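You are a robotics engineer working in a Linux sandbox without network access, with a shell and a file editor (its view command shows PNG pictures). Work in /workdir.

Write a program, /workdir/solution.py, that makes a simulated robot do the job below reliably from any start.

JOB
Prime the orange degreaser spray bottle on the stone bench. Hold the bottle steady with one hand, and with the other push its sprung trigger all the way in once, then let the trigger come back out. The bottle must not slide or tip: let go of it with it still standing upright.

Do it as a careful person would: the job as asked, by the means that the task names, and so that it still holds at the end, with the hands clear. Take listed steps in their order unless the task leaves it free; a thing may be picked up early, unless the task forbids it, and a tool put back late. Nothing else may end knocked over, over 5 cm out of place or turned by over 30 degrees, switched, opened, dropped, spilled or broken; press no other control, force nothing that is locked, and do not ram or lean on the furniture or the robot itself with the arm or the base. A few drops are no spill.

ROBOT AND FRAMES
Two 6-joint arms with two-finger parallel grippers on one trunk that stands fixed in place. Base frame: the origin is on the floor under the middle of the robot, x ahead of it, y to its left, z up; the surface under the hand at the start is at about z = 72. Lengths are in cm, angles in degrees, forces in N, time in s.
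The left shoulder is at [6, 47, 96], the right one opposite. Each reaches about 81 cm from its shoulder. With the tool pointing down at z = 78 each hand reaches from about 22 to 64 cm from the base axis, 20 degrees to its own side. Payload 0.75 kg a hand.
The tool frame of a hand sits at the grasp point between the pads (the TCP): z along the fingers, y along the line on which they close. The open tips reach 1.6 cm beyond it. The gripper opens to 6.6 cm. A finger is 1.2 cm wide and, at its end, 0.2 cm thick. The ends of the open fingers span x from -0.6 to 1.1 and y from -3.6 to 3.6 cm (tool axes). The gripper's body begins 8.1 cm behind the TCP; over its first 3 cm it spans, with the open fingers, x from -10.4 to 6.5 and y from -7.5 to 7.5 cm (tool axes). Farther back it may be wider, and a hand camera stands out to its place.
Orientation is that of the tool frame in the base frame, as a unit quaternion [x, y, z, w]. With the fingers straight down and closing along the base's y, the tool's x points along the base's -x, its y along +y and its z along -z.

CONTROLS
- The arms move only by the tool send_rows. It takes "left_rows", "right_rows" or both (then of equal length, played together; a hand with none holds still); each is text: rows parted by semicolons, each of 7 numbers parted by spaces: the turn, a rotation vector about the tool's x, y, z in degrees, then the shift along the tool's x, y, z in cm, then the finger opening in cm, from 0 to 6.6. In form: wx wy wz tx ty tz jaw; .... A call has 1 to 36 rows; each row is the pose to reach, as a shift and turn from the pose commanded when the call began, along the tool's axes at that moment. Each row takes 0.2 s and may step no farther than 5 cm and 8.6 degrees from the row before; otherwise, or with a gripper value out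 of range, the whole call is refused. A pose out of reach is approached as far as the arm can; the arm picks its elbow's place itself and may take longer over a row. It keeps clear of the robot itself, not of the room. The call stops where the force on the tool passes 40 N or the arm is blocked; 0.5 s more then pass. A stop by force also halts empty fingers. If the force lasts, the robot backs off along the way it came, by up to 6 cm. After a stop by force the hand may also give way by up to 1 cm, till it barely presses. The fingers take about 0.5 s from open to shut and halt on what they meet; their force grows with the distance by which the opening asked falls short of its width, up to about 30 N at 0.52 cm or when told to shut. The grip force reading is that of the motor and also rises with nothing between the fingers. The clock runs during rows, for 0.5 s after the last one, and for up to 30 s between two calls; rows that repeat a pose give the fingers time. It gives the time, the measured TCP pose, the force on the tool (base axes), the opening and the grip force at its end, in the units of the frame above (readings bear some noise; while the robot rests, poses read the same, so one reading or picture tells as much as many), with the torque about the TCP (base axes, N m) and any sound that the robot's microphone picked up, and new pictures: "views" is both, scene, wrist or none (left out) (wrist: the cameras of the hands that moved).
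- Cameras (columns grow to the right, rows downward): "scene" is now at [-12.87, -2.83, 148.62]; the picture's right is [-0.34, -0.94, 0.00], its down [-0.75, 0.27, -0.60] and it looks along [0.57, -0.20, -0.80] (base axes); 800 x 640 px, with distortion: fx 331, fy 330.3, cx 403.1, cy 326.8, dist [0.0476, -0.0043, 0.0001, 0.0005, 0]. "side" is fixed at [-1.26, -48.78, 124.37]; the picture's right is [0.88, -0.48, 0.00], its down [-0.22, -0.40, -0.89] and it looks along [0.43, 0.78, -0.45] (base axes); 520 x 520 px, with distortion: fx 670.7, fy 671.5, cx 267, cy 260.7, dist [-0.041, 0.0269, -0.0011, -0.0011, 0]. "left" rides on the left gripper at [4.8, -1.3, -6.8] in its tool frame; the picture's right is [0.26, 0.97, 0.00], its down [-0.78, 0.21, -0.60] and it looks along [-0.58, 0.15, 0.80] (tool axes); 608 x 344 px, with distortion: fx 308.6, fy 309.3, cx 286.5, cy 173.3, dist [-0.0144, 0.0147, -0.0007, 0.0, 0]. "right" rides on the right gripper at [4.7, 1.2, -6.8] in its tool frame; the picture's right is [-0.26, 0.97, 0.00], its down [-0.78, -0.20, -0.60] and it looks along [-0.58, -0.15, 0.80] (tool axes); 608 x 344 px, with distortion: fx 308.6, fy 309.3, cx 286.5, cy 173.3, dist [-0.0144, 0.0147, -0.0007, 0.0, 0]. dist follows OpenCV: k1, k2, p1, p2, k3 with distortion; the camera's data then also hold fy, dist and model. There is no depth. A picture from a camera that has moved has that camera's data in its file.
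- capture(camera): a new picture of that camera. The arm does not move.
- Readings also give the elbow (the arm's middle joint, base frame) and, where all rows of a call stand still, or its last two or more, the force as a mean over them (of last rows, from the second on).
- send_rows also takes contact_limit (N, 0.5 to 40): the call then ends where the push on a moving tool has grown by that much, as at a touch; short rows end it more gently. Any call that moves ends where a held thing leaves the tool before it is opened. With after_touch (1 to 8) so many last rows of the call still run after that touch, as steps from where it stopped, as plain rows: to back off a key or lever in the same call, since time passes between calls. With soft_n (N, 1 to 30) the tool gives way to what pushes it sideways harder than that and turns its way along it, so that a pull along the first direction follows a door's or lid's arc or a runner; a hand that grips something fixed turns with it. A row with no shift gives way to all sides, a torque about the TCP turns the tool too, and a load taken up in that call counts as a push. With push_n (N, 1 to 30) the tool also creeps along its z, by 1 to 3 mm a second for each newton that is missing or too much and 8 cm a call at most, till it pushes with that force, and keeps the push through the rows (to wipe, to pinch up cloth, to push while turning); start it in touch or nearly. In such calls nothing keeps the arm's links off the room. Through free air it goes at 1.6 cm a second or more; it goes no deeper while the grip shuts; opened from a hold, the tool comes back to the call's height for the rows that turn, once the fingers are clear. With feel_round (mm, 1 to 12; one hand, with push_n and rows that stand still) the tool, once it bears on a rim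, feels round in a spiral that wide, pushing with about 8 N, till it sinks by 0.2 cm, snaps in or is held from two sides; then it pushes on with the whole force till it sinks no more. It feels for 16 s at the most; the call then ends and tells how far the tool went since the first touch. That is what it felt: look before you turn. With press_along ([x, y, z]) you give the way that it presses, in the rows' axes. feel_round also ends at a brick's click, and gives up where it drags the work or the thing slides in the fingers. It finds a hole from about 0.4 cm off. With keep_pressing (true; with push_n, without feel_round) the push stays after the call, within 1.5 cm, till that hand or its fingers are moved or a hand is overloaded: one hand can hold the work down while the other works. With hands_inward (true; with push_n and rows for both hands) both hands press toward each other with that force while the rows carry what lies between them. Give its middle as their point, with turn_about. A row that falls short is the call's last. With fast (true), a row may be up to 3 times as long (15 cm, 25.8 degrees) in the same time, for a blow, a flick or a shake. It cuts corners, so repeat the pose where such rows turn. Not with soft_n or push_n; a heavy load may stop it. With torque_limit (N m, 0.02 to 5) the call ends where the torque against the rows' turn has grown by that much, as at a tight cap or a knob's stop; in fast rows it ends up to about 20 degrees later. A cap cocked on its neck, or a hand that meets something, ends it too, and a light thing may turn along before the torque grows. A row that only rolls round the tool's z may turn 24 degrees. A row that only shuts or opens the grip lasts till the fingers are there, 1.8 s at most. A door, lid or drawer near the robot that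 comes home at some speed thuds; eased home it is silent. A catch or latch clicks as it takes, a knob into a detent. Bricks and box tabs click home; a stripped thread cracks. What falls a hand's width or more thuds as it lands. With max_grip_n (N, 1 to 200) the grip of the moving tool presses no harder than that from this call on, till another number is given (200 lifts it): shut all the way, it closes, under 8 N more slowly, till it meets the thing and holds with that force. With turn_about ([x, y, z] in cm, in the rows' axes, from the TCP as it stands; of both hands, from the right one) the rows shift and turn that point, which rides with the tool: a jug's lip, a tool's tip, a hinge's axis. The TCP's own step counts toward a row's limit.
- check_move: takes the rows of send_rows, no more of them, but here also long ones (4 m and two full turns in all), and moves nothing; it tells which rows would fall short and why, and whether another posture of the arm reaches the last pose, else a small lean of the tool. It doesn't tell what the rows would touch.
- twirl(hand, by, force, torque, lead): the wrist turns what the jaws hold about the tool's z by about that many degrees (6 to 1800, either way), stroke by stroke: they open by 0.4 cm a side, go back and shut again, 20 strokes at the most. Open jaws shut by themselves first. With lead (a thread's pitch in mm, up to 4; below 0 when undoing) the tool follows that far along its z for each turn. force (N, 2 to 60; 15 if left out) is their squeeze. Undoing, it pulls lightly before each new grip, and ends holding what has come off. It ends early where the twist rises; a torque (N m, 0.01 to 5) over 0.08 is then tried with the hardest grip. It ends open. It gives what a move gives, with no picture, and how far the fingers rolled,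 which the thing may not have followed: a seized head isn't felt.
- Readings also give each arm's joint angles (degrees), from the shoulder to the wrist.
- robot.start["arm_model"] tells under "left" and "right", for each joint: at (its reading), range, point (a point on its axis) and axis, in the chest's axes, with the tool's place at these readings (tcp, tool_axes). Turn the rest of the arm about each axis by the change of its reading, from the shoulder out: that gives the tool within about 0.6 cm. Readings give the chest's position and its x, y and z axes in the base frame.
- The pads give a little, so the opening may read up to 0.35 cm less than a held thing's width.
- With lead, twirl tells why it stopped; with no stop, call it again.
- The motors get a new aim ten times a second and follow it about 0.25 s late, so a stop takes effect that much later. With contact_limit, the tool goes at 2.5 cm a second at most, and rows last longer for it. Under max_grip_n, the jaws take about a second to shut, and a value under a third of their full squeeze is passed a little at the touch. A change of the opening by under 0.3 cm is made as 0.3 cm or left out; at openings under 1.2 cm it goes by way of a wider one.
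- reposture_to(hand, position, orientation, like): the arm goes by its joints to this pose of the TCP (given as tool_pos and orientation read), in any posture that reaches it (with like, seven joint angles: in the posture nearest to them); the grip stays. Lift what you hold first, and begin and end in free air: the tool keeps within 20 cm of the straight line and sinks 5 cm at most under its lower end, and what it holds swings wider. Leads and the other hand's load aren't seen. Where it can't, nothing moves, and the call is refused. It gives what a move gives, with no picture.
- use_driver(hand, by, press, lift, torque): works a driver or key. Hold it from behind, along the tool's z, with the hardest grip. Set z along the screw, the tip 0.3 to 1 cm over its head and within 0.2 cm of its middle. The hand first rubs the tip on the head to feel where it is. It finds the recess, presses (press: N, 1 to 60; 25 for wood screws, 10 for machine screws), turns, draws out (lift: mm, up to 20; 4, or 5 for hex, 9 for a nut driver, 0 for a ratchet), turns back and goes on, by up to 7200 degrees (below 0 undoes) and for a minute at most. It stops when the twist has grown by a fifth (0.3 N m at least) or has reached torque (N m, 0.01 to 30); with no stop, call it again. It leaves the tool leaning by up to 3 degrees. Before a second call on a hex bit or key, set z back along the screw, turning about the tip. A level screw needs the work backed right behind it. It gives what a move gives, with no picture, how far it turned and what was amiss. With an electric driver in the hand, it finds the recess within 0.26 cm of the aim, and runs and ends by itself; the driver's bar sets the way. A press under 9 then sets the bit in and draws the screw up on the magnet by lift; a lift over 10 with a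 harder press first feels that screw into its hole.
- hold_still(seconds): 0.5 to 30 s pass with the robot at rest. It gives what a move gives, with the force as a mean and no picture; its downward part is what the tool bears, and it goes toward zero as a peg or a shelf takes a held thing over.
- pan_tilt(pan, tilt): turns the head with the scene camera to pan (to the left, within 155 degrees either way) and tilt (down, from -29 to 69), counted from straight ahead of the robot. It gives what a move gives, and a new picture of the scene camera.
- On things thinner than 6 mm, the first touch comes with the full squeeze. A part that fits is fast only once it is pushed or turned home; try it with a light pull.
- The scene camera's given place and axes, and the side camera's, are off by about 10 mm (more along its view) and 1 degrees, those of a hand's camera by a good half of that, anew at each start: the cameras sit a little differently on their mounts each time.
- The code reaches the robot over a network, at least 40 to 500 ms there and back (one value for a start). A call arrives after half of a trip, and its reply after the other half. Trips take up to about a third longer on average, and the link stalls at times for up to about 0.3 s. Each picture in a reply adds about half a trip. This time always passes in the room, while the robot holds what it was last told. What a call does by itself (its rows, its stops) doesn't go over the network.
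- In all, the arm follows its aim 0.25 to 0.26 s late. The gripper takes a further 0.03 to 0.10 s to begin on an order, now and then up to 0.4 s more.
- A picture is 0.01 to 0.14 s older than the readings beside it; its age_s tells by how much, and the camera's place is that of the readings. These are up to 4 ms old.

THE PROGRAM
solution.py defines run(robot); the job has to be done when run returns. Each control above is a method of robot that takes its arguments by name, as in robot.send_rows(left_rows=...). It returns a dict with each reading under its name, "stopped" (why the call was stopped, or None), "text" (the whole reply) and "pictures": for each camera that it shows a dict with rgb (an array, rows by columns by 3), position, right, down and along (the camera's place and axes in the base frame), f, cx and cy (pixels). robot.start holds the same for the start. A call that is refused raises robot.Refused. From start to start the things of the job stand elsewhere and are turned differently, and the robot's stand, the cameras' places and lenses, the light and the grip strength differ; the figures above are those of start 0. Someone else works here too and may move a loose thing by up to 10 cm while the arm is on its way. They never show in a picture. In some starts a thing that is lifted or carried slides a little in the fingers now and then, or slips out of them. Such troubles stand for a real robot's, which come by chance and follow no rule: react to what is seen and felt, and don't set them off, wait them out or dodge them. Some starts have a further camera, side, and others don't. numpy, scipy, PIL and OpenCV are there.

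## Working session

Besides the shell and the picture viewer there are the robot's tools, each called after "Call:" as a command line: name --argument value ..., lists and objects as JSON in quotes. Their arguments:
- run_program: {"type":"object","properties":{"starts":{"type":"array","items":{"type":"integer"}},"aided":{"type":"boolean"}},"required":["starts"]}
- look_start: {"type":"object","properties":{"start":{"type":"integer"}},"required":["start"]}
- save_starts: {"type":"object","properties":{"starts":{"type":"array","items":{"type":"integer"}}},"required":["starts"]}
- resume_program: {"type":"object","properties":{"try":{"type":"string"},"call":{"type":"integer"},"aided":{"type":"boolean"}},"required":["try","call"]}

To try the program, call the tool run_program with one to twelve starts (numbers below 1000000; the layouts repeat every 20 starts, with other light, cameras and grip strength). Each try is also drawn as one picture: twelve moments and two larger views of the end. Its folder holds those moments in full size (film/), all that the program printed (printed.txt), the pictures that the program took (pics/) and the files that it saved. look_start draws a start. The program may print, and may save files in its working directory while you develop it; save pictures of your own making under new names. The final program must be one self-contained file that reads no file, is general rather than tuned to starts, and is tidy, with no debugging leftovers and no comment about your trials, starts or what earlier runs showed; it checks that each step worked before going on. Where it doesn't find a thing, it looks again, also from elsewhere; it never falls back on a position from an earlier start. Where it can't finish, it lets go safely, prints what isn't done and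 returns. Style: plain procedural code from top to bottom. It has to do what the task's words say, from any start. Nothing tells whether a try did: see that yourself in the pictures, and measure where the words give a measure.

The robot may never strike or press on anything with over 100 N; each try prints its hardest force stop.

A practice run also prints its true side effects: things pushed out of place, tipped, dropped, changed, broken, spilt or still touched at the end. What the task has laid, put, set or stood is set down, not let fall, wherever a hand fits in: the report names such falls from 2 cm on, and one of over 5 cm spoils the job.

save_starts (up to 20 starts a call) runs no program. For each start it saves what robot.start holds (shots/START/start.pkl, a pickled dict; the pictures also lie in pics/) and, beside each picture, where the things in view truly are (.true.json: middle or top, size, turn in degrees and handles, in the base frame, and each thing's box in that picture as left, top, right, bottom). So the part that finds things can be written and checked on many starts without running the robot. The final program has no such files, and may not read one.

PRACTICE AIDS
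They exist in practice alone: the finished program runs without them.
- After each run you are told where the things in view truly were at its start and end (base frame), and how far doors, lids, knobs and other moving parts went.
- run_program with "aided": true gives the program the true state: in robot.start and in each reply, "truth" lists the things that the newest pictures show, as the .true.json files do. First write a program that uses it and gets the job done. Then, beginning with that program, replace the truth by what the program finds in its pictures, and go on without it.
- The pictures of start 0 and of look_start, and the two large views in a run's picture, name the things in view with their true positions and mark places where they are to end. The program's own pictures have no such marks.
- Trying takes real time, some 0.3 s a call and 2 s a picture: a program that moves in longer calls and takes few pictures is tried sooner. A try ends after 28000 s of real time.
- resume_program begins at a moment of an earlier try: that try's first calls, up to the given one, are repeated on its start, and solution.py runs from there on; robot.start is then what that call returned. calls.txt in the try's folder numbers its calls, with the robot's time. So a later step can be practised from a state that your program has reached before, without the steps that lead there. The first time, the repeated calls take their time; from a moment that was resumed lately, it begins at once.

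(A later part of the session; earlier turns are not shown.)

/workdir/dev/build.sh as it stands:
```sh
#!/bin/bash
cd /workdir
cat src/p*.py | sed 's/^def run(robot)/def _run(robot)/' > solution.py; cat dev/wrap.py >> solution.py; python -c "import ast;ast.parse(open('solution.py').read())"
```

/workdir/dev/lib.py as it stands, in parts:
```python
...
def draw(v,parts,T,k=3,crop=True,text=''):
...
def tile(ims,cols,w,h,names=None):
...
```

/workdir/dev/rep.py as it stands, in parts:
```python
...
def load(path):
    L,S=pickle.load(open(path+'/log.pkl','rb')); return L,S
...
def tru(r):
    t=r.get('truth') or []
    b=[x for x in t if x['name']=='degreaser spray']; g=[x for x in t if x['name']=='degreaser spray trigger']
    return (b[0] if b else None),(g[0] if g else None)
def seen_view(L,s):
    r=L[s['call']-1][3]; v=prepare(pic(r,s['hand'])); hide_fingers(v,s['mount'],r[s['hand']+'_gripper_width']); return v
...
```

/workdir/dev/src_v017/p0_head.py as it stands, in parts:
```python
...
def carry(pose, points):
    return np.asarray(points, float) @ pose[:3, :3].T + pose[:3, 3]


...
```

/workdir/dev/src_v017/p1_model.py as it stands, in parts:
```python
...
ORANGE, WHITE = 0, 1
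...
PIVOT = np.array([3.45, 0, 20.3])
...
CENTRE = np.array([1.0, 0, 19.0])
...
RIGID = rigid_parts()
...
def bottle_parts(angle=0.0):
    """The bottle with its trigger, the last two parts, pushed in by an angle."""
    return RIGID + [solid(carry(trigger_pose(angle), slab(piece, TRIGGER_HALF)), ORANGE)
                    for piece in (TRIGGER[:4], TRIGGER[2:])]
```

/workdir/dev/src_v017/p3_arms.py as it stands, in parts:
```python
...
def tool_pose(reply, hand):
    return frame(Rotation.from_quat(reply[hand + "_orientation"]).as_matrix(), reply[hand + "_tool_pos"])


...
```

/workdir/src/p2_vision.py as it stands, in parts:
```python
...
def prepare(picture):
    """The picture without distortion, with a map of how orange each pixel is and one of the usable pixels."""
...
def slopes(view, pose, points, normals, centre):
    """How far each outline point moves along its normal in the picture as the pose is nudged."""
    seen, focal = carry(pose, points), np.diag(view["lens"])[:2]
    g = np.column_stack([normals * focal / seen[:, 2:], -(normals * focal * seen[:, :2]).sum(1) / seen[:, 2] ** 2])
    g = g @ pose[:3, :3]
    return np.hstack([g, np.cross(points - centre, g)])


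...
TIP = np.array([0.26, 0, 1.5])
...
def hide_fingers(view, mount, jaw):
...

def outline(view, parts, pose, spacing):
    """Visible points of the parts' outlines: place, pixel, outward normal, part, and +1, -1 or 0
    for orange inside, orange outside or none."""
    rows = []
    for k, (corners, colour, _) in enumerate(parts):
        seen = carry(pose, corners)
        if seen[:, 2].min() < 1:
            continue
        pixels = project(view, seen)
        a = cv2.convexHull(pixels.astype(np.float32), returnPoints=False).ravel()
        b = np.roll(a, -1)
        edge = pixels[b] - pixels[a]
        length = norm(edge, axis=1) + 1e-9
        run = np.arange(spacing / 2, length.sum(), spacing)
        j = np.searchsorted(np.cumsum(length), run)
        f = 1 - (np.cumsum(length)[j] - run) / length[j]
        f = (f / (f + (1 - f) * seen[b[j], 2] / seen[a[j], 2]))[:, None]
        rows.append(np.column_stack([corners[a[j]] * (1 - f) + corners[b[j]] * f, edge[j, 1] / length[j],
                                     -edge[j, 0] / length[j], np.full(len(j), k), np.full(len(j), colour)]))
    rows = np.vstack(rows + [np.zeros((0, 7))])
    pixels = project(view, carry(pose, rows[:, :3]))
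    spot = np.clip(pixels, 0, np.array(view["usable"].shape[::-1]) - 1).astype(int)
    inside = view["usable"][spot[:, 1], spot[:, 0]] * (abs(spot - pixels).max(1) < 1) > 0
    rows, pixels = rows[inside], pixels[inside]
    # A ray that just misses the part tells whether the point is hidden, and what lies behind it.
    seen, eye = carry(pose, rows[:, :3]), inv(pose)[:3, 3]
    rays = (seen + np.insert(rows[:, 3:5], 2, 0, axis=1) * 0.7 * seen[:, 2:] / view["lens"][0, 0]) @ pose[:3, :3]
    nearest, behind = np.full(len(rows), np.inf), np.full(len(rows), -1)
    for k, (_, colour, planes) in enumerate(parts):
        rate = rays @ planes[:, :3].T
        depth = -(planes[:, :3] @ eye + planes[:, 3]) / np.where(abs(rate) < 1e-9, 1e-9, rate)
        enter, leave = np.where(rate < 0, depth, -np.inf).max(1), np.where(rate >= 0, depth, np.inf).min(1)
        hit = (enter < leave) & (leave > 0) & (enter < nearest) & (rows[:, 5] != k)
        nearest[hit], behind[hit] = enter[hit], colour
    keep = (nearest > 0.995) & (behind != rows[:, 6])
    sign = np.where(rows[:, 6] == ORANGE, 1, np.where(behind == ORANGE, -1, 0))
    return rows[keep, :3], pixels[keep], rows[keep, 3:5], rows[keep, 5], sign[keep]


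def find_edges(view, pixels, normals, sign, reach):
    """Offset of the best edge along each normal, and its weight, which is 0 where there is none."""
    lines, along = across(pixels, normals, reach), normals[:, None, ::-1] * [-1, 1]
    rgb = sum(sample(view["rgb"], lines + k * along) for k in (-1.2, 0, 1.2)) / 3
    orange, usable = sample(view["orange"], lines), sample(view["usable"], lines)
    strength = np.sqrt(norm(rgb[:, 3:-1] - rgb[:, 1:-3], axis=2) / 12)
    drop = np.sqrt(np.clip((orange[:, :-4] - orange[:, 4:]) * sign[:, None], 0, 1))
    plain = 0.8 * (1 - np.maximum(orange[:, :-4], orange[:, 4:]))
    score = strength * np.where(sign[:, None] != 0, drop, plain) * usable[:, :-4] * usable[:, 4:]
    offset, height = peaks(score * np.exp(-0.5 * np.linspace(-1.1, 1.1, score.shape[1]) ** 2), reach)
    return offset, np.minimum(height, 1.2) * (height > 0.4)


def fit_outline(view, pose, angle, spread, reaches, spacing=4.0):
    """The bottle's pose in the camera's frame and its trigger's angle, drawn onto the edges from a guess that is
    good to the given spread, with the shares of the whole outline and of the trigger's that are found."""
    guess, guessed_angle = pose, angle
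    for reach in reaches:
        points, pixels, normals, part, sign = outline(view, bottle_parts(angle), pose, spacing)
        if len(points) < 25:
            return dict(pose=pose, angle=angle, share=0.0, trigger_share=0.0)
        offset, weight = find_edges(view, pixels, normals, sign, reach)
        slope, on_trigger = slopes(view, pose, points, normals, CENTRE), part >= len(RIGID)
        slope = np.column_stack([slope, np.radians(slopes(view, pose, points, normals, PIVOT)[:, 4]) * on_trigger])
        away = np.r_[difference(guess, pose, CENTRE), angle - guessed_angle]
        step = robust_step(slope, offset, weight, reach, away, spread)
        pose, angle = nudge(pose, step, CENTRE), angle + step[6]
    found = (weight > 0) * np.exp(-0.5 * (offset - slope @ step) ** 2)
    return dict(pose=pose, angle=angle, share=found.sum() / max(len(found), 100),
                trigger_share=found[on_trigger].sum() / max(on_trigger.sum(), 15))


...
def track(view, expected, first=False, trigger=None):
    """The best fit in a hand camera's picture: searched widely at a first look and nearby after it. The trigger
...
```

View /workdir/tmp/a.png

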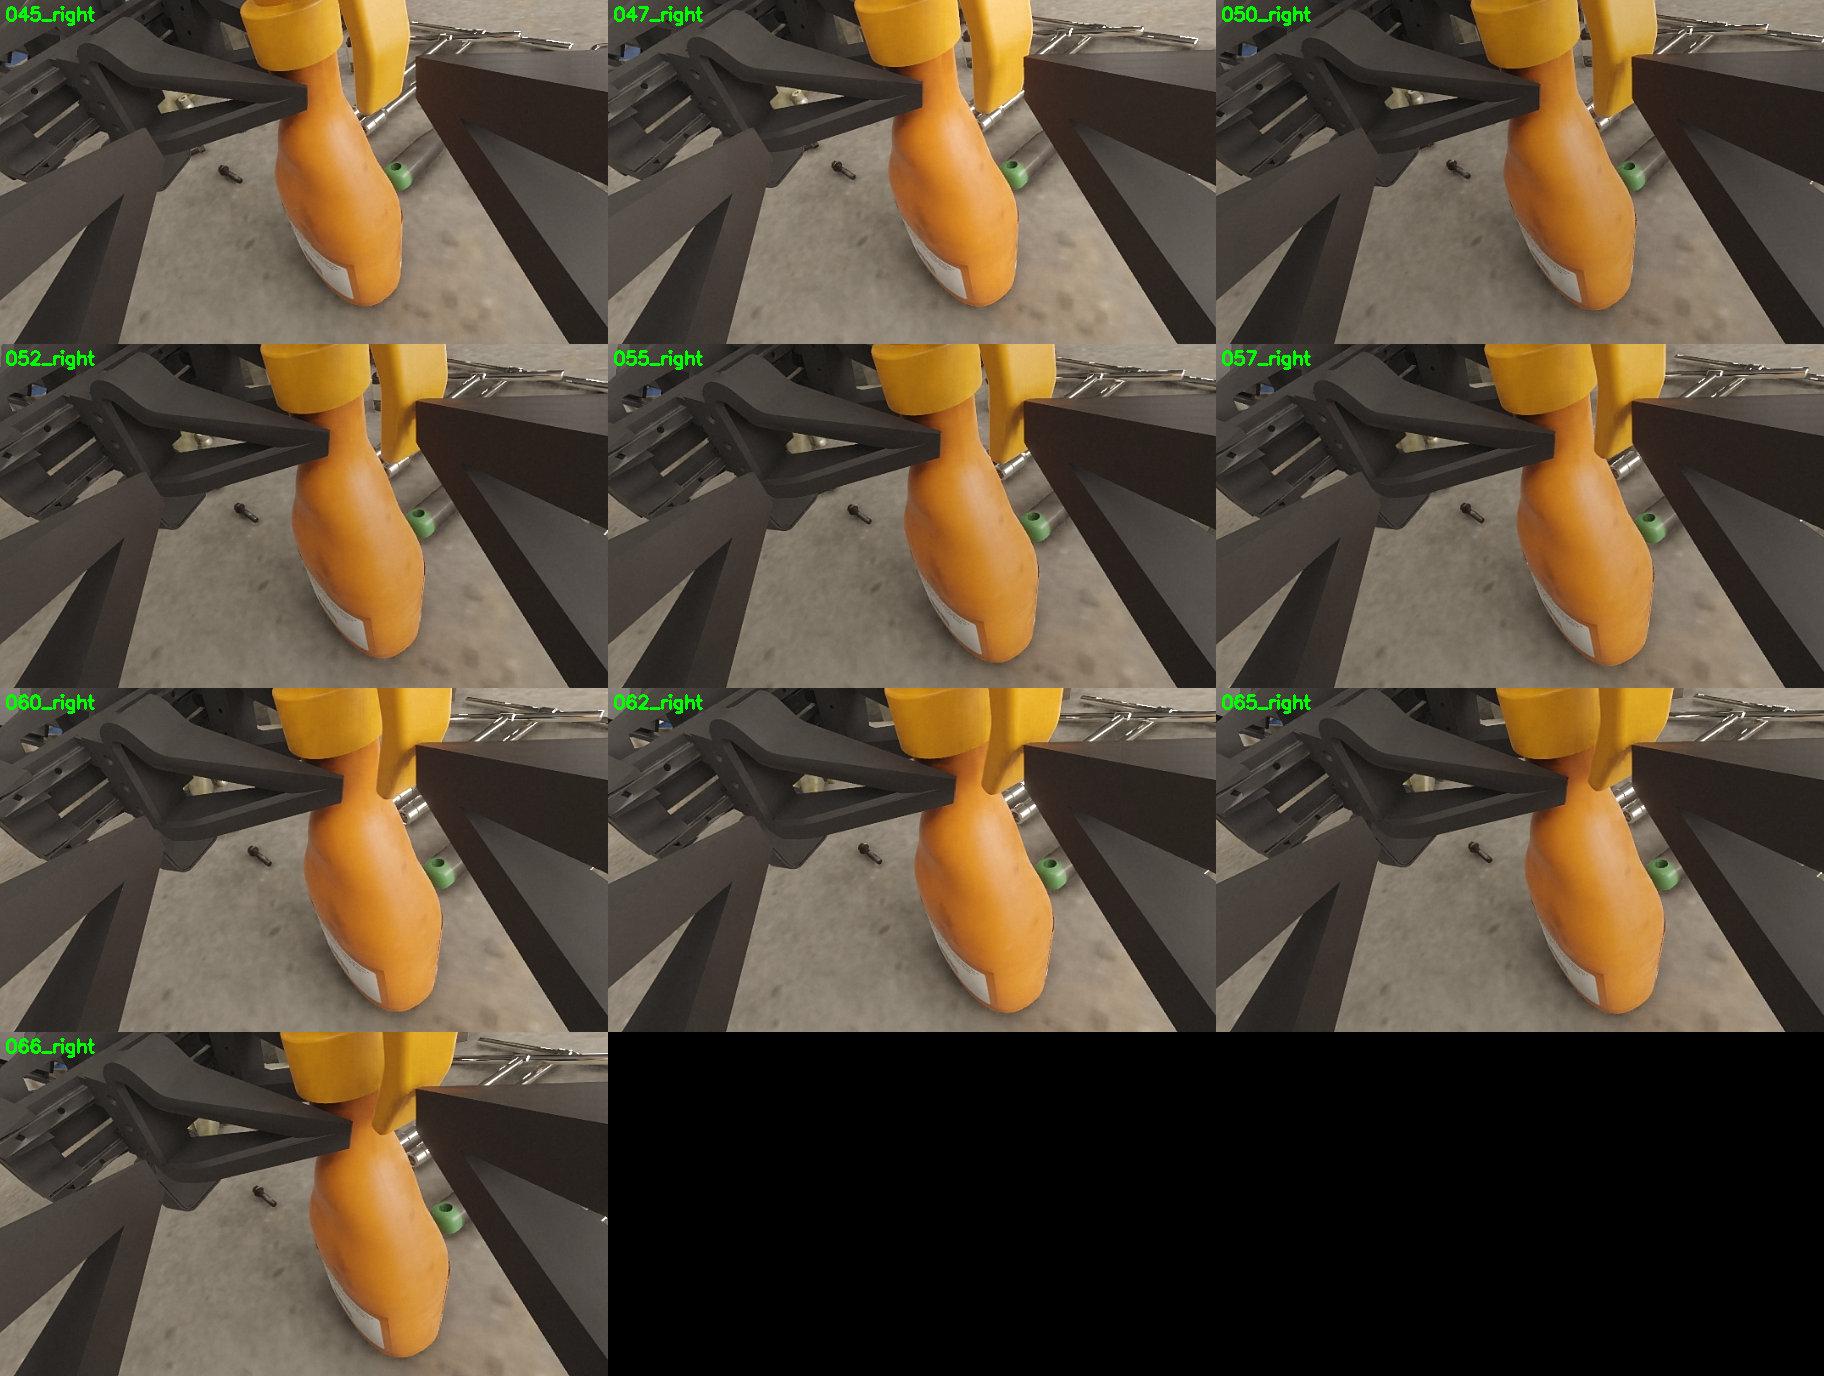

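```bash
cd /workdir && cp solution.py dev/final_021.py && cp -r src dev/src_v021 && bash dev/build.sh && cat dev/sum.py dev/t41.py
```

```text
from rep import *
for run in sys.argv[1:]:
  for path in sorted(glob.glob('/workdir/runs/'+run+'*'),key=lambda p:(p.split('_')[0],int(p.split('start')[-1]))):
    if not os.path.exists(path+'/log.pkl'): continue
    L,S=load(path); o=[path.split('/')[-1]]
    ph=[s['hand'] for s in S if s['extra'] is not None]
    if not ph: print(o,'no push'); continue
    h=ph[-1]; k=[x for x in HANDS if x!=h][0]
    tb=[(i,tru(x[3])) for i,x in enumerate(L) if tru(x[3])[0]]
    ij=[i for i,x in enumerate(L) if 'take_hold>set_jaw' in x[0]][-2]
    if tb:
        i0=max([i for i,x in enumerate(L) if 'find_bottle' in x[0] and i<ij]); c0=[b for i,(b,g) in tb if i<=i0][-1]
        d=[(norm(np.subtract(b['centre'],c0['centre'])[:2]),b['tilt'],abs((b['yaw']-c0['yaw']+180)%360-180)) for i,(b,g) in tb if i>=i0]
        o+=['move %.1f/%.1f tilt %d yaw %d'%(max(x[0] for x in d),d[-1][0],max(x[1] for x in d),max(x[2] for x in d))]
    F=lambda hand,key:max([norm(x[3][hand+'_wrist_force']) for x in L if key in x[0]]+[0])
    o+=['w%.2f'%L[ij+1][3][k+'_gripper_width'],'F come %.0f,%.0f push %.0f,%.0f back %.0f'%(F(k,'come_in'),F(h,'come_in'),F(k,'push_in'),F(h,'push_in'),max(F(k,'withdraw'),F(h,'withdraw')))]
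    J=lambda s:norm(difference(s['expected'],s['pose'],CENTRE)[:3])
    o+=['q %.2f %.2f jump %.1f %.1f'%(min(s['share'] for s in S if s['extra'] is None),min(s['share'] for s in S if s['extra'] is not None),max(J(s) for s in S if s['first']),max(J(s) for s in S if not s['first']))]
    P=[s for s in S if s['extra'] is not None]; tips=[]
    for s in P[:-1]:
        T=inv(s['pose'])@s['mount']; tips.append(carry(T,TIP+[0,np.sign(T[0,1])*3.3,0]))
    tips=np.array(tips); z=T[:3,2]
    o+=['slant %.0f'%np.degrees(np.arctan2(-z[0],abs(z[1]))),'y %.2f..%.2f z %.2f..%.2f'%((tips[:,1]*np.sign(z[1])).min(),(tips[:,1]*np.sign(z[1])).max(),tips[:,2].min(),tips[:,2].max()),'n',len(P),'tq %.2f'%min(s['extra'][1] for s in P)]
    o+=['ang',' '.join('%.1f'%s['extra'][0]+('/%.1f'%tru(L[s['call']-1][3])[1]['now'] if tru(L[s['call']-1][3])[1] else '') for s in P[-3:-1]),'f %.0f'%max(x[3]['state']['force'] for x in L if 'state' in x[3])]
    print(*o)
from rep import *
for run in sys.argv[1:]:
  for path in sorted(glob.glob('/workdir/runs/'+run+'*')):
    L,S=load(path); P=[s for s in S if s['extra'] is not None]
    last=max(i for i,x in enumerate(L) if 'push_in' in x[0]); f0=max(s['call'] for s in S if s['first']); P=[s for s in P if f0<s['call']<=last+1]
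    P=[[s for s in S if s['call']<P[0]['call']][-1]]+P
    w=[x for x in L if 'take_hold>set_jaw' in x[0]][-1][3]; h=P[0]['hand']; w=w[[k for k in HANDS if k!=h][0]+'_gripper_width']
    rows=[]
    for s in P:
        T=inv(s['pose'])@s['mount']; sg=np.sign(T[1,2]); tip=carry(T,TIP+[0,np.sign(T[0,1])*3.3,0]); r=L[s['call']-1][3]; b,g=tru(r)
        st=([dict(trim=np.zeros(3))]+[x[3]['state'] for x in L[P[0]['call']:s['call']] if 'state' in x[3]])[-1]
        R=true_pose(b)[:3,:3]; rows.append((tip[0],tip[1]*sg,tip[2],(st['trim']@R)[1]*sg,(st['trim']@R)[2],g['now'] if g else np.nan,b['yaw']))
    a=np.array(rows); c=np.argmax(a[:,0]<4.5)
    print(path.split('/')[-1].replace('start','').ljust(10),'N' if w>2.6 else 'H',h[0],'%4.0f'%np.degrees(np.arctan2(T[1,2],T[0,2])),'y',' '.join('%.2f'%y for y in a[:c+1,1]),'-> %.2f'%a[-1,1],'| trim %.2f -> %.2f'%(a[c,3],a[-1,3]),'tz %.2f z %.1f'%(a[-1,4],a[-1,2]),'yaw %d'%(sg*(a[-1,6]-a[0,6])))
```

Call:
run_program --starts '[12063]' --aided true

```text
start 12063: the program ran to its end; ended at 137 s after 84 calls; force stops 0; side effects: none; picture: runs/022_start12063/film.png
truly, at the start (base frame, cm): degreaser spray middle [49.2, 10.9, 83.2], turned 57.0 degrees; degreaser spray trigger middle [47.6, 8.3, 90.0], turned to -0.0 degrees (shut 0.0, open 20.0); pliers middle [61.7, -6.8, 72.8], turned 160.0 degrees; small ring spanner middle [64.8, -3.3, 72.4], turned 157.0 degrees; cover bolt middle [55.0, 25.4, 72.4], turned -26.0 degrees; cover bolt middle [57.0, 32.4, 72.4], turned 51.0 degrees; flat screwdriver middle [64.8, 6.0, 73.1], turned -24.0 degrees; long ring spanner middle [67.7, -1.8, 72.4], turned 156.0 degrees; flywheel nut middle [62.5, 28.5, 72.5], turned -70.0 degrees; bent holding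 rod middle [63.9, 20.6, 72.3], turned -152.0 degrees; magneto cover middle [71.0, 44.3, 74.6], turned -104.0 degrees; cover bolt middle [55.6, 58.9, 72.4], turned -9.0 degrees; long t-spanner middle [72.5, 9.1, 72.7], turned -115.0 degrees; puller bolt middle [75.5, 17.5, 77.9], turned to 0.0 degrees (shut 0.0, open 1440.0)
truly, at the end (base frame, cm): degreaser spray middle [49.2, 10.9, 83.2], turned 57.0 degrees; degreaser spray trigger middle [47.5, 8.4, 90.0], turned to -0.0 degrees (shut 0.0, open 20.0)
truly, parts that move: degreaser spray trigger turns from 0 (shut) to 20 (open) degrees: -0 at the start, -0 to 20 on the way, -0 at the end; puller bolt turns from 0 (shut) to 1440 (open) degrees: 0 at the start, 0 to 0 on the way, 0 at the end; puller spindle slides from 0 (shut) to 6 (open) mm: 0 at the start, 0 to 0 on the way, 0 at the end
Primed. The bottle stands upright, 0.2 cm from where it was found.
```

```bash
cd /workdir/dev && python sum.py 022 020 && python rep.py 022_start12063 40 75 | grep SEE; cat lib.py; ls
```

```text
022_start12063 move 0.4/0.0 tilt 1 yaw 1 w2.75 F come 16,19 push 22,19 back 21 q 0.69 0.62 jump 2.9 0.8 slant 68 y -0.18..-0.07 z 16.27..16.84 n 16 tq 0.28 ang 25.9/20.0 26.1/20.0 f 4
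020_start242 move 0.1/0.0 tilt 1 yaw 1 w2.75 F come 20,18 push 22,24 back 22 q 0.77 0.75 jump 2.2 0.4 slant 63 y -0.07..0.01 z 16.49..16.88 n 13 tq 0.82 ang 20.8/20.0 20.8/20.0 f 7
020_start7010 move 0.2/0.0 tilt 1 yaw 1 w2.78 F come 14,15 push 19,19 back 19 q 0.74 0.79 jump 1.4 0.3 slant 47 y -0.17..0.50 z 16.59..16.76 n 18 tq 0.79 ang 20.4/20.0 20.5/20.0 f 10
020_start7857 move 0.2/0.2 tilt 0 yaw 2 w2.38 F come 22,15 push 27,26 back 17 q 0.82 0.81 jump 3.5 0.4 slant 47 y 0.15..0.54 z 16.66..16.83 n 20 tq 0.70 ang 21.1/20.0 21.0/20.0 f 19
020_start9110 move 0.1/0.0 tilt 1 yaw 1 w2.75 F come 15,15 push 18,19 back 18 q 0.72 0.76 jump 1.4 0.3 slant 48 y -0.07..0.29 z 16.33..16.62 n 15 tq 0.83 ang 20.8/20.0 20.8/20.0 f 7
020_start9112 move 0.2/0.1 tilt 1 yaw 1 w2.75 F come 16,14 push 19,19 back 19 q 0.77 0.81 jump 3.5 0.7 slant 46 y 0.18..0.32 z 16.31..16.63 n 15 tq 0.87 ang 20.3/20.0 20.3/20.0 f 8
020_start9114 move 0.1/0.1 tilt 0 yaw 1 w2.38 F come 20,16 push 25,19 back 20 q 0.81 0.80 jump 2.3 0.3 slant 36 y 0.24..0.41 z 16.34..16.59 n 15 tq 0.88 ang 20.6/20.0 20.7/20.0 f 9
020_start9117 move 0.2/0.2 tilt 1 yaw 1 w2.38 F come 25,15 push 29,18 back 23 q 0.84 0.81 jump 3.5 0.4 slant 38 y 0.17..0.35 z 16.38..16.66 n 16 tq 0.76 ang 20.5/20.0 20.6/20.0 f 10
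020_start9118 move 0.2/0.1 tilt 1 yaw 1 w2.76 F come 15,12 push 19,17 back 18 q 0.68 0.77 jump 1.4 0.5 slant 47 y -0.11..0.07 z 16.17..16.64 n 14 tq 0.86 ang 20.6/20.0 20.5/20.0 f 5
41    SEE r q 0.70 tip [ 2.99 -3.08 16.75] jump [-0.01 -0.   -0.05] [-0.1 -0.2  0.2] [1.44 0.87]  | [49.2, 10.9, 83.2] y57 t0 g-0.0
43    SEE r q 0.68 tip [ 2.89 -3.07 16.73] jump [-0.16  0.09  0.04] [-0.  -0.5 -0.1] [3.18 0.81]  | [49.3, 11.0, 83.3] y57 t1 g1.7
45    SEE r q 0.67 tip [ 2.73 -3.1  16.66] jump [-0.11  0.04 -0.01] [-0.  -0.4  0.1] [7.16 0.85]  | [49.4, 11.0, 83.3] y57 t1 g6.0
47    SEE r q 0.66 tip [ 2.53 -3.13 16.61] jump [-0.08  0.01  0.05] [-0.1 -0.4  0.5] [11.21  0.72]  | [49.5, 11.1, 83.3] y57 t1 g9.5
49    SEE r q 0.63 tip [ 2.23 -3.14 16.39] jump [ 0.14 -0.    0.04] [-0.   0.3  0.5] [17.39  0.45]  | [49.5, 11.1, 83.3] y57 t1 g13.3
51    SEE r q 0.63 tip [ 2.06 -3.16 16.37] jump [ 0.06 -0.    0.03] [-0.   0.2  0.4] [20.54  0.33]  | [49.4, 11.1, 83.3] y57 t1 g15.8
53    SEE r q 0.63 tip [ 2.01 -3.18 16.37] jump [ 0.06 -0.03 -0.02] [0.1 0.1 0.2] [21.86  0.28]  | [49.4, 11.1, 83.3] y57 t1 g16.9
54    SEE r q 0.63 tip [ 1.99 -3.19 16.39] jump [ 0.06 -0.05 -0.05] [0.1 0.2 0.2] [21.92  0.34]  | [49.4, 11.0, 83.3] y57 t1 g17.5
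56    SEE r q 0.62 tip [ 1.86 -3.21 16.39] jump [ 0.04 -0.02  0.  ] [0.  0.1 0.2] [24.61  0.35]  | [49.3, 11.0, 83.3] y57 t1 g20.0
58    SEE r q 0.62 tip [ 1.83 -3.19 16.39] jump [-0.   -0.02  0.02] [ 0.1 -0.  -0.2] [25.43  0.34]  | [49.4, 11.1, 83.3] y57 t1 g20.0
60    SEE r q 0.62 tip [ 1.79 -3.17 16.37] jump [-0.02 -0.05  0.03] [-0.  -0.1 -0.1] [25.89  0.31]  | [49.4, 11.1, 83.3] y57 t1 g20.0
62    SEE r q 0.62 tip [ 1.78 -3.17 16.36] jump [-0.03  0.    0.01] [ 0.  -0.1 -0.1] [26.07  0.31]  | [49.4, 11.1, 83.3] y57 t1 g20.0
71    SEE r q 0.67 tip [ 4.4  -2.69 16.67] jump [-0.02 -0.08 -0.1 ] [-0.2  1.  -1.6] [0.61 0.84]  | [49.2, 10.9, 83.2] y57 t0 g-0.0
import glob,pickle,json,sys,time
src=''.join(open(f).read() for f in sorted(glob.glob('/workdir/src/p*.py')))
exec(compile(src,'sol','exec'))
np.set_printoptions(suppress=True,linewidth=200,precision=2)
def true_pose(b):
    f=np.radians(b['yaw']+180)
    return standing(b['centre'][0]-0.83*np.cos(f),b['centre'][1]-0.83*np.sin(f),b['yaw']+180)
def shot(s):
    d=pickle.load(open(f'/workdir/shots/{s}/start.pkl','rb'))
    b=[t for t in json.load(open(f'/workdir/shots/{s}/pics/000_scene.true.json'))['things'] if t['name']=='degreaser spray'][0]
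    return d,true_pose(b)
def draw(v,parts,T,k=3,crop=True,text=''):
    P,x,n,_,sg=outline(v,parts,T,3.0)
    im=cv2.resize(np.clip(v['rgb'],0,255).astype(np.uint8)[...,::-1],None,fx=k,fy=k,interpolation=cv2.INTER_CUBIC)
    if len(x):
        off,wt=find_edges(v,x,n,sg,2)
        for p,f,w in zip(x,off,wt): cv2.circle(im,tuple(((p+.5)*k).astype(int)),1,(0,255,0) if w>0 and abs(f)<1 else (255,0,255),-1)
        if crop:
            a=np.maximum((x.min(0)-10)*k,0).astype(int); b=((x.max(0)+10)*k).astype(int); im=im[a[1]:b[1],a[0]:b[0]].copy()
    return im
def tile(ims,cols,w,h,names=None):
    out=[]
    for i,im in enumerate(ims):
        s=min(w/im.shape[1],h/im.shape[0]); t=np.zeros((h,w,3),np.uint8); r=cv2.resize(im,None,fx=s,fy=s,interpolation=cv2.INTER_AREA)[:h,:w]; t[:r.shape[0],:r.shape[1]]=r
        if names: cv2.putText(t,names[i],(3,14),0,.45,(0,0,0),3); cv2.putText(t,names[i],(3,14),0,.45,(0,255,255),1)
        out.append(t)
    while len(out)%cols: out.append(out[0]*0)
    return np.vstack([np.hstack(out[i:i+cols]) for i in range(0,len(out),cols)])
base.py
build.sh
bund.py
e1.py
e2.py
explore_head.py
final_017.py
final_021.py
fing.py
lib.py
mont.py
rect.py
rep.py
src_v011
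src_v012
src_v014
src_v017
src_v021
sum.py
t1.py
t10.py
t11.py
t12.py
t13.py
t14.py
t15.py
t16.py
t17.py
t18.py
t19.py
t2.py
t20.py
t21.py
t22.py
t23.py
t24.py
t25.py
t3.py
t30.py
t31.py
t32.py
t33.py
t34.py
t35.py
t36.py
t37.py
t38.py
t39.py
t4.py
t40.py
t41.py
t42.py
t43.py
t5.py
t6.py
t7.py
t8.py
t9.py
variants.py
vis.py
wrap.py
zoom.py
```

```bash
cd /workdir/dev && cat > t44.py <<'E'
from rep import *
path=sorted(glob.glob('/workdir/runs/*'+sys.argv[1]))[-1]; L,S=load(path)
ims=[];nm=[]
for s in S:
    if s['call']-1 in map(int,sys.argv[2:]):
        v=seen_view(L,s); g=tru(L[s['call']-1][3])[1]
        for ang in (s['extra'][0],g['now']):
            im=draw(v,bottle_parts(ang),s['pose'],3,False); ims.append(im[:520,650:1450]); nm.append('%d %.1f'%(s['call']-1,ang))
cv2.imwrite('/workdir/tmp/a.png',tile(ims,2,800,520,nm))
E
python t44.py 022_start12063 45 51 62
```

```text
(no output)
```

View /workdir/tmp/a.png

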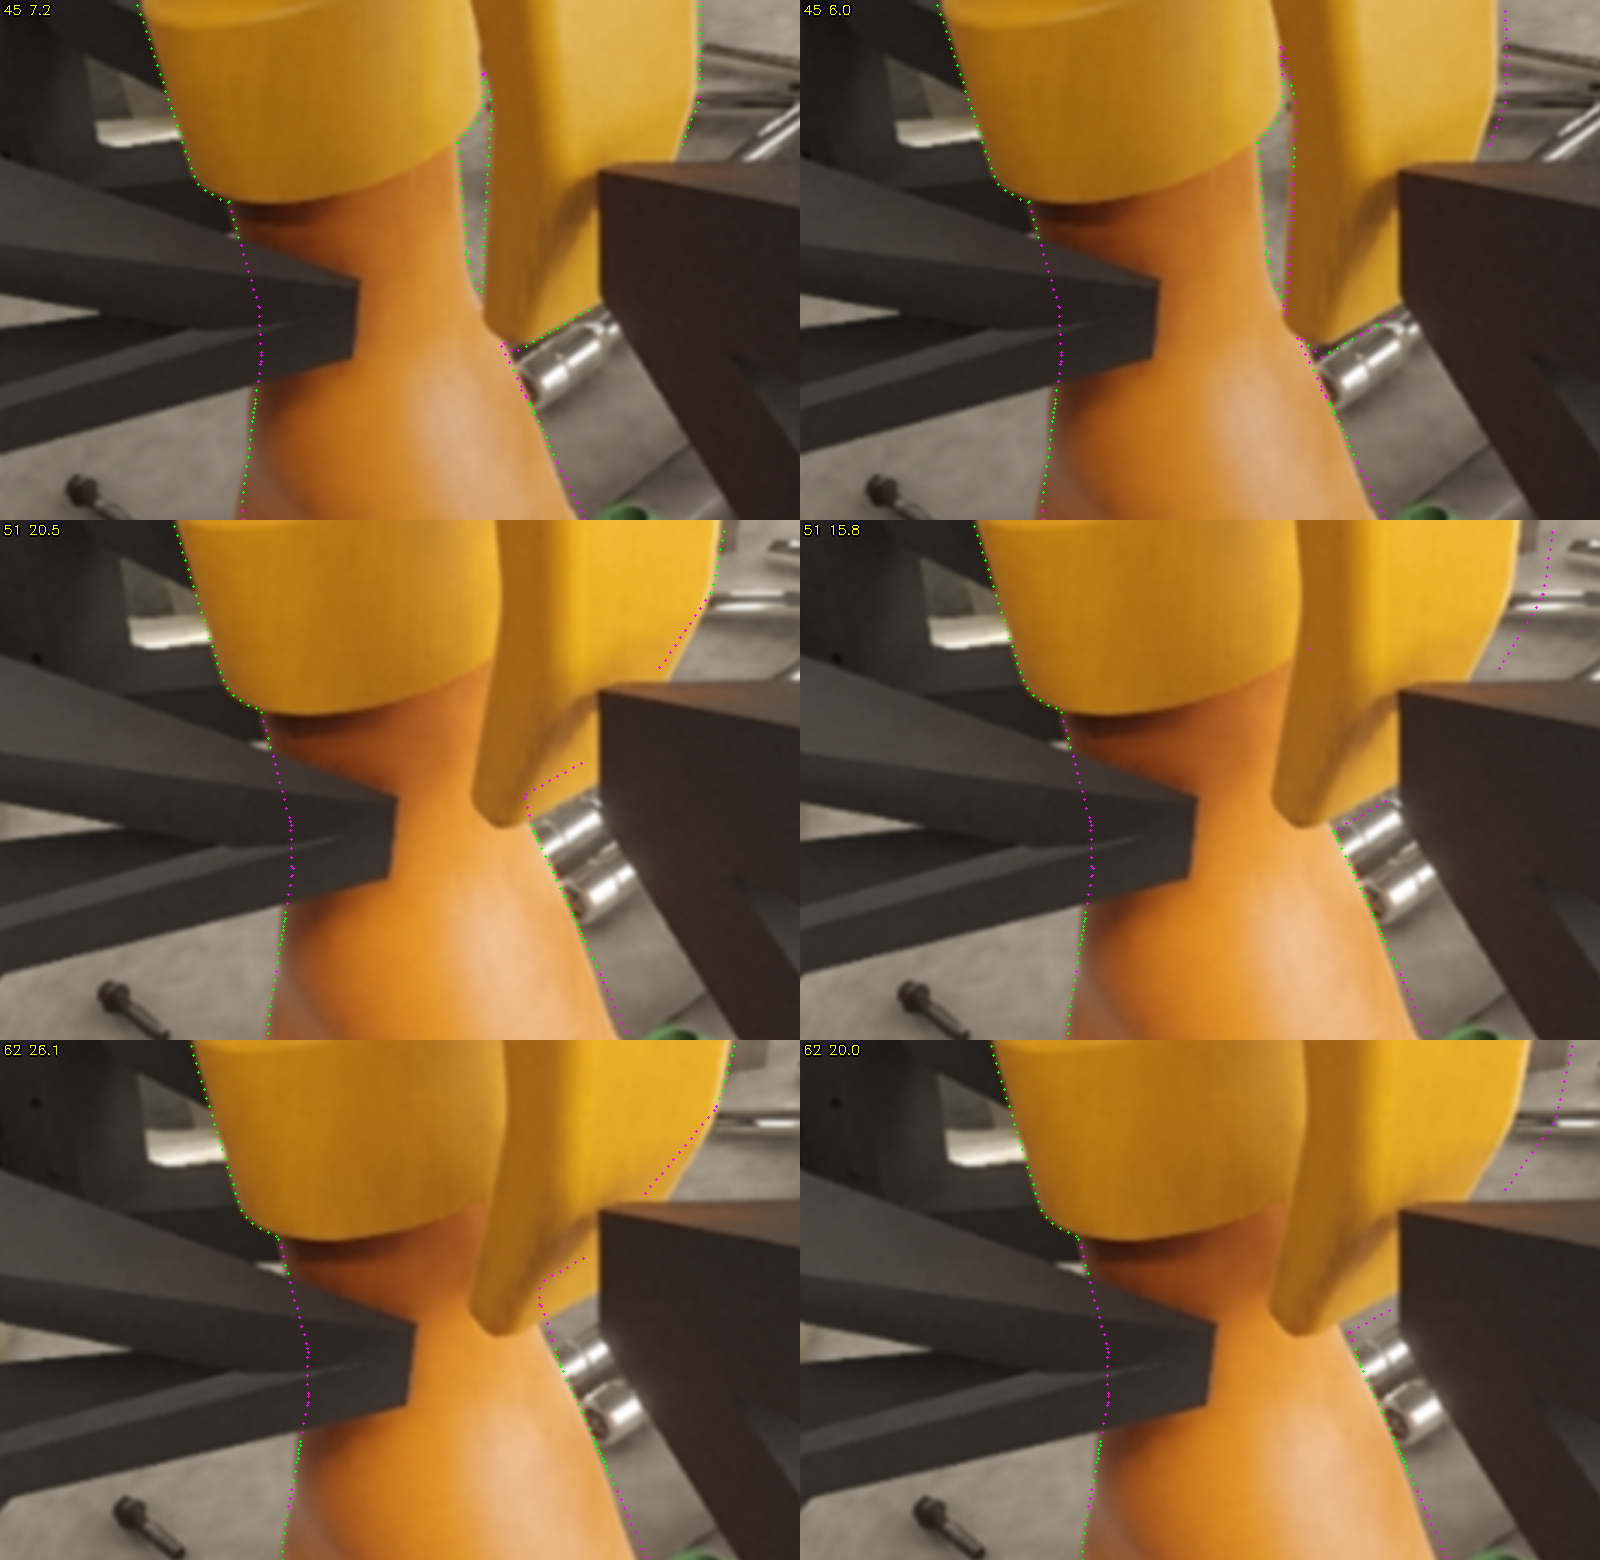

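```bash
cd /workdir/dev && nproc && ls -d ../runs/*/log.pkl | sed 's/.*runs\///; s/_.*//' | sort | uniq -c | tr '\n' ' '; echo; grep -n "def outline" -l ../src/*; ls ../src; cat t39.py | head -40
```

```text
2
      1 002       3 003       1 004       1 005       4 006       4 007       3 008       9 009      12 010      12 011      12 012      10 013       2 015      12 016       2 018      12 019       8 020       1 022 
../src/p2_vision.py
p0_head.py
p1_model.py
p2_vision.py
p3_arms.py
p4_plan.py
p5_task.py
from rep import *
for run in sys.argv[1:]:
  for path in sorted(glob.glob('/workdir/runs/'+run+'*')):
    L,S=load(path); P=[s for s in S if s['extra'] is not None][:-1]
    f=lambda s:'%.1f/%s(%.0f)'%(s['extra'][0],(tru(L[s['call']-1][3])[1] or {}).get('now'),[x[3]['state']['force'] for x in L[:s['call']] if 'state' in x[3]][-1])
    print(path.split('start')[-1],'%.1f'%P[0]['extra'][0],*map(f,P[-6:]))
```

```bash
cd /workdir/dev && cat > t45.py <<'E'
# cache strokes
from rep import *
out=[]
for path in sorted(glob.glob('/workdir/runs/0[012]*')):
    if not os.path.exists(path+'/log.pkl') or int(path.split('/')[-1][:3])<10: continue
    L,S=load(path)
    P=[s for s in S if s['extra'] is not None]
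    if not P or not any(tru(x[3])[1] for x in L): continue
    f0=max(s['call'] for s in S if s['first'] and s['call']<P[-1]['call']); seq=[s for s in S if s['call']>=f0 and s['hand']==P[-1]['hand']]
    rows=[]
    for s in seq:
        r=L[s['call']-1][3]; b,g=tru(r)
        rows.append(dict(pic=r['pictures'][s['hand']],w=r[s['hand']+'_gripper_width'],tool=tool_pose(r,s['hand']),mount=s['mount'],expected=s['expected'],pose=s['pose'],first=s['first'],stroke=s['extra'] is not None,
                         true=g['now'] if g else np.nan,bt=b,call=s['call']-1,where=L[s['call']-1][0]))
    out.append((path.split('/')[-1],rows))
pickle.dump(out,open('/workdir/tmp/strokes.pkl','wb')); print(len(out),sum(len(r) for _,r in out))
E
python t45.py
cat > t46.py <<'E'
# replay strokes with the present source
from lib import *
from multiprocessing import Pool
cv2.setNumThreads(1)
D=pickle.load(open('/workdir/tmp/strokes.pkl','rb'))
def view_of(r):
    p=dict(r['pic']); p['rgb']=cv2.imdecode(p['rgb'],1); v=prepare(p); hide_fingers(v,r['mount'],r['w']); return v
def one(k):
    name,rows=D[k]; B=None; ang=0; res=[]
    k0=[i for i,r in enumerate(rows) if r['stroke']][0]
    for r in rows[k0:]:
        tc=r['mount']@inv(r['tool'])
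        if B is None: B=inv(tc)@r['expected']
        f=track(view_of(r),tc@B,False,ang if 'push_in' in r['where'] else 2); B=inv(tc)@f['pose']; ang=f['angle']
        T=inv(f['pose'])@r['mount']; z=T[:3,2]; tip=carry(T,TIP+[0,np.sign(T[0,1])*3.3,0])
        res.append((r['true'],ang,f['share'],f['trigger_share'],np.degrees(np.arctan2(-z[0],abs(z[1]))),tip[0],tip[1]*np.sign(z[1]),tip[2],'push_in' in r['where']))
    return name,np.array(res)
if __name__=='__main__':
    ks=[k for k in range(len(D)) if len(sys.argv)<3 or any(a in D[k][0] for a in sys.argv[2:])]
    with Pool(2) as p: R=p.map(one,ks)
    pickle.dump(R,open('/workdir/tmp/rep_%s.pkl'%sys.argv[1],'wb'))
E
cat > t47.py <<'E'
from lib import *
Rs=[dict(pickle.load(open('/workdir/tmp/rep_%s.pkl'%a,'rb'))) for a in sys.argv[1:]]
def st(a):
    p=a[a[:,8]>0]; e=p[:,1]-p[:,0]; top=p[:,0]>=np.nanmax(p[:,0])-0.3
    return p[-1,4],np.nanmean(e[top]),np.nanmax(abs(e)),np.nanstd(e[top]),a[:,3].min(),a[:,2].min(),a[-1,1]
names=sorted(Rs[-1],key=lambda n:st(Rs[0][n])[0])
for n in names:
    s=[st(R[n]) for R in Rs]
    if s[0][0]>54 or any(x[2]>1.5 or x[4]<0.6 for x in s): print(n.ljust(16),' | '.join('sl %.0f end %+.1f max %.1f sd %.1f tq %.2f q %.2f out %.1f'%x for x in s))
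for R in Rs:
    s=np.array([st(R[n]) for n in names]); print('n',len(s),'end mean %.2f sd %.2f range %.2f..%.2f; max err mean %.2f; tq min %.2f mean %.2f; q min %.2f'%(np.nanmean(s[:,1]),np.nanstd(s[:,1]),np.nanmin(s[:,1]),np.nanmax(s[:,1]),np.nanmean(s[:,2]),s[:,4].min(),s[:,4].mean(),s[:,5].min()))
E
time OMP_NUM_THREADS=1 OPENBLAS_NUM_THREADS=1 timeout 560 python t46.py base && python t47.py base
```

```text
83 1707
016_start5031    sl 22 end +0.4 max 0.4 sd 0.0 tq 0.60 q 0.80 out 0.5
011_start106     sl 30 end +0.6 max 0.7 sd 0.0 tq 0.50 q 0.73 out -0.2
016_start5010    sl 45 end +0.8 max 0.9 sd 0.1 tq 0.58 q 0.76 out -0.1
018_start7857    sl 57 end +1.0 max 1.2 sd 0.1 tq 0.75 q 0.77 out 0.0
011_start83      sl 58 end +0.4 max 1.0 sd 0.1 tq 0.80 q 0.63 out 0.5
011_start730016  sl 60 end +0.2 max 0.3 sd 0.0 tq 0.92 q 0.76 out 17.8
011_start512343  sl 60 end -0.2 max 1.0 sd 0.0 tq 0.82 q 0.61 out 0.7
011_start62      sl 60 end +0.9 max 0.9 sd 0.0 tq 0.86 q 0.72 out 0.5
011_start176     sl 61 end +0.0 max 0.3 sd 0.0 tq 0.86 q 0.73 out 20.0
013_start242     sl 62 end +0.7 max 0.7 sd 0.0 tq 0.86 q 0.75 out 0.5
012_start62      sl 63 end +0.6 max 0.6 sd 0.0 tq 0.87 q 0.72 out 0.5
020_start242     sl 63 end +0.8 max 0.8 sd 0.0 tq 0.82 q 0.75 out 0.5
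019_start9002    sl 63 end +0.7 max 0.7 sd 0.0 tq 0.88 q 0.77 out 0.5
019_start242     sl 64 end +0.8 max 0.9 sd 0.0 tq 0.85 q 0.74 out 0.8
016_start5136    sl 64 end +0.4 max 0.5 sd 0.0 tq 0.83 q 0.75 out 0.0
012_start176     sl 66 end -0.2 max 0.4 sd 0.0 tq 0.83 q 0.72 out 0.5
012_start730016  sl 66 end +0.3 max 0.3 sd 0.0 tq 0.89 q 0.75 out 0.2
015_start4063    sl 68 end +0.2 max 0.3 sd 0.0 tq 0.92 q 0.81 out 0.0
022_start12063   sl 68 end +5.1 max 6.1 sd 1.2 tq 0.28 q 0.62 out 0.6
012_start83      sl 69 end +0.6 max 2.0 sd 0.0 tq 0.70 q 0.63 out -0.2
016_start5023    sl 70 end +1.6 max 2.4 sd 0.2 tq 0.90 q 0.67 out -0.3
016_start4063    sl 70 end +1.1 max 1.1 sd 0.0 tq 0.86 q 0.68 out -0.1
016_start5003    sl 70 end +1.2 max 1.7 sd 0.2 tq 0.89 q 0.67 out 0.0
n 83 end mean 0.58 sd 0.60 range -0.24..5.12; max err mean 0.75; tq min 0.28 mean 0.81; q min 0.61
real	7m3.640s
user	13m26.619s
sys	0m5.190s
```

```bash
cd /workdir && python - <<'E'
p='src/p2_vision.py'; s=open(p).read()
old=s[s.index('def outline('):s.index('def fit_outline(')]
new=old.replace('''    """Visible points of the parts' outlines: place, pixel, outward normal, part, and +1, -1 or 0
    for orange inside, orange outside or none."""''','''    """Visible points of the parts' outlines: place, pixel, outward normal, whether it is on the trigger,
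    and whether it has orange inside and outside."""''')
new=new.replace('''    for k, (corners, colour, _) in enumerate(parts):
        seen = carry(pose, corners)''','''    for k, (corners, _, _) in enumerate(parts):
        seen = carry(pose, corners)''')
new=new.replace('''                                     -edge[j, 0] / length[j], np.full(len(j), k), np.full(len(j), colour)]))
    rows = np.vstack(rows + [np.zeros((0, 7))])''','''                                     -edge[j, 0] / length[j], np.full(len(j), k)]))
    rows = np.vstack(rows + [np.zeros((0, 6))])''')
new=new.replace('''    nearest, behind = np.full(len(rows), np.inf), np.full(len(rows), -1)
    for k, (_, colour, planes) in enumerate(parts):''','''    own, behind, nearest = rows[:, 5].astype(int), np.full(len(rows), -1), np.full(len(rows), np.inf)
    for k, (_, _, planes) in enumerate(parts):''')
new=new.replace('''(rows[:, 5] != k)
        nearest[hit], behind[hit] = enter[hit], colour
    keep = (nearest > 0.995) & (behind != rows[:, 6])
    sign = np.where(rows[:, 6] == ORANGE, 1, np.where(behind == ORANGE, -1, 0))
    return rows[keep, :3], pixels[keep], rows[keep, 3:5], rows[keep, 5], sign[keep]''','''(own != k)
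        nearest[hit], behind[hit] = enter[hit], k
    colours = np.array([colour for _, colour, _ in parts] + [-1])[np.column_stack([own, behind])]
    on_trigger = own >= len(RIGID)
    keep = (nearest > 0.995) & ((colours[:, 0] != colours[:, 1]) | (on_trigger & (behind < len(RIGID))))
    return rows[keep, :3], pixels[keep], rows[keep, 3:5], on_trigger[keep], colours[keep] == ORANGE''')
new=new.replace('def find_edges(view, pixels, normals, sign, reach):','def find_edges(view, pixels, normals, sides, reach):')
new=new.replace('''    drop = np.sqrt(np.clip((orange[:, :-4] - orange[:, 4:]) * sign[:, None], 0, 1))
    plain = 0.8 * (1 - np.maximum(orange[:, :-4], orange[:, 4:]))
    score = strength * np.where(sign[:, None] != 0, drop, plain) * usable[:, :-4] * usable[:, 4:]''','''    inner, outer = (np.where(sides[:, [k]], seen, 1 - seen) for k, seen in enumerate((orange[:, :-4], orange[:, 4:])))
    agreement = np.where(sides[:, :1] != sides[:, 1:], np.sqrt(np.clip(inner + outer - 1, 0, 1)),
                         0.8 * np.minimum(inner, outer))
    score = strength * agreement * usable[:, :-4] * usable[:, 4:]''')
s=s.replace(old,new)
s=s.replace("points, pixels, normals, part, sign = outline(","points, pixels, normals, on_trigger, sides = outline(").replace("find_edges(view, pixels, normals, sign, reach)\n        slope, on_trigger = slopes(view, pose, points, normals, CENTRE), part >= len(RIGID)\n        slope = np.column_stack([slope, np.radians(slopes(view, pose, points, normals, PIVOT)[:, 4]) * on_trigger])","find_edges(view, pixels, normals, sides, reach)\n        slope = np.column_stack([slopes(view, pose, points, normals, CENTRE),\n                                 np.radians(slopes(view, pose, points, normals, PIVOT)[:, 4]) * on_trigger])")
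open(p,'w').write(s)
E
diff dev/src_v021/p2_vision.py src/p2_vision.py | grep '^>' | awk 'length>122'; cd dev; export OMP_NUM_THREADS=1 OPENBLAS_NUM_THREADS=1; time python t46.py a start12063 start83 start5023 4063 5003 5010 011_start106 5031 020_start242 && python t47.py base a
```

```text
016_start5031    sl 22 end +0.4 max 0.4 sd 0.0 tq 0.60 q 0.80 out 0.5 | sl 22 end +0.4 max 0.4 sd 0.0 tq 0.60 q 0.80 out 0.5
011_start106     sl 30 end +0.6 max 0.7 sd 0.0 tq 0.50 q 0.73 out -0.2 | sl 30 end +0.6 max 0.7 sd 0.0 tq 0.50 q 0.73 out -0.2
016_start5010    sl 45 end +0.8 max 0.9 sd 0.1 tq 0.58 q 0.76 out -0.1 | sl 45 end +0.8 max 0.9 sd 0.1 tq 0.58 q 0.76 out -0.1
011_start83      sl 58 end +0.4 max 1.0 sd 0.1 tq 0.80 q 0.63 out 0.5 | sl 58 end +0.3 max 1.0 sd 0.0 tq 0.80 q 0.63 out 0.5
020_start242     sl 63 end +0.8 max 0.8 sd 0.0 tq 0.82 q 0.75 out 0.5 | sl 63 end +0.8 max 0.8 sd 0.0 tq 0.82 q 0.75 out 0.5
015_start4063    sl 68 end +0.2 max 0.3 sd 0.0 tq 0.92 q 0.81 out 0.0 | sl 68 end +0.2 max 0.3 sd 0.0 tq 0.92 q 0.82 out 0.1
022_start12063   sl 68 end +5.1 max 6.1 sd 1.2 tq 0.28 q 0.62 out 0.6 | sl 69 end +0.5 max 1.6 sd 0.7 tq 0.74 q 0.63 out -0.6
012_start83      sl 69 end +0.6 max 2.0 sd 0.0 tq 0.70 q 0.63 out -0.2 | sl 68 end +0.4 max 1.7 sd 0.1 tq 0.71 q 0.66 out -0.0
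016_start5023    sl 70 end +1.6 max 2.4 sd 0.2 tq 0.90 q 0.67 out -0.3 | sl 70 end +0.8 max 1.5 sd 0.1 tq 0.91 q 0.70 out -0.3
016_start4063    sl 70 end +1.1 max 1.1 sd 0.0 tq 0.86 q 0.68 out -0.1 | sl 70 end +0.4 max 1.2 sd 0.1 tq 0.88 q 0.68 out -0.1
016_start5003    sl 70 end +1.2 max 1.7 sd 0.2 tq 0.89 q 0.67 out 0.0 | sl 70 end +0.9 max 1.5 sd 0.2 tq 0.84 q 0.70 out 0.1
n 11 end mean 1.17 sd 1.31 range 0.17..5.12; max err mean 1.57; tq min 0.28 mean 0.71; q min 0.62
n 11 end mean 0.54 sd 0.24 range 0.16..0.92; max err mean 1.06; tq min 0.50 mean 0.75; q min 0.63
real	0m43.947s
user	1m22.706s
sys	0m1.152s
```

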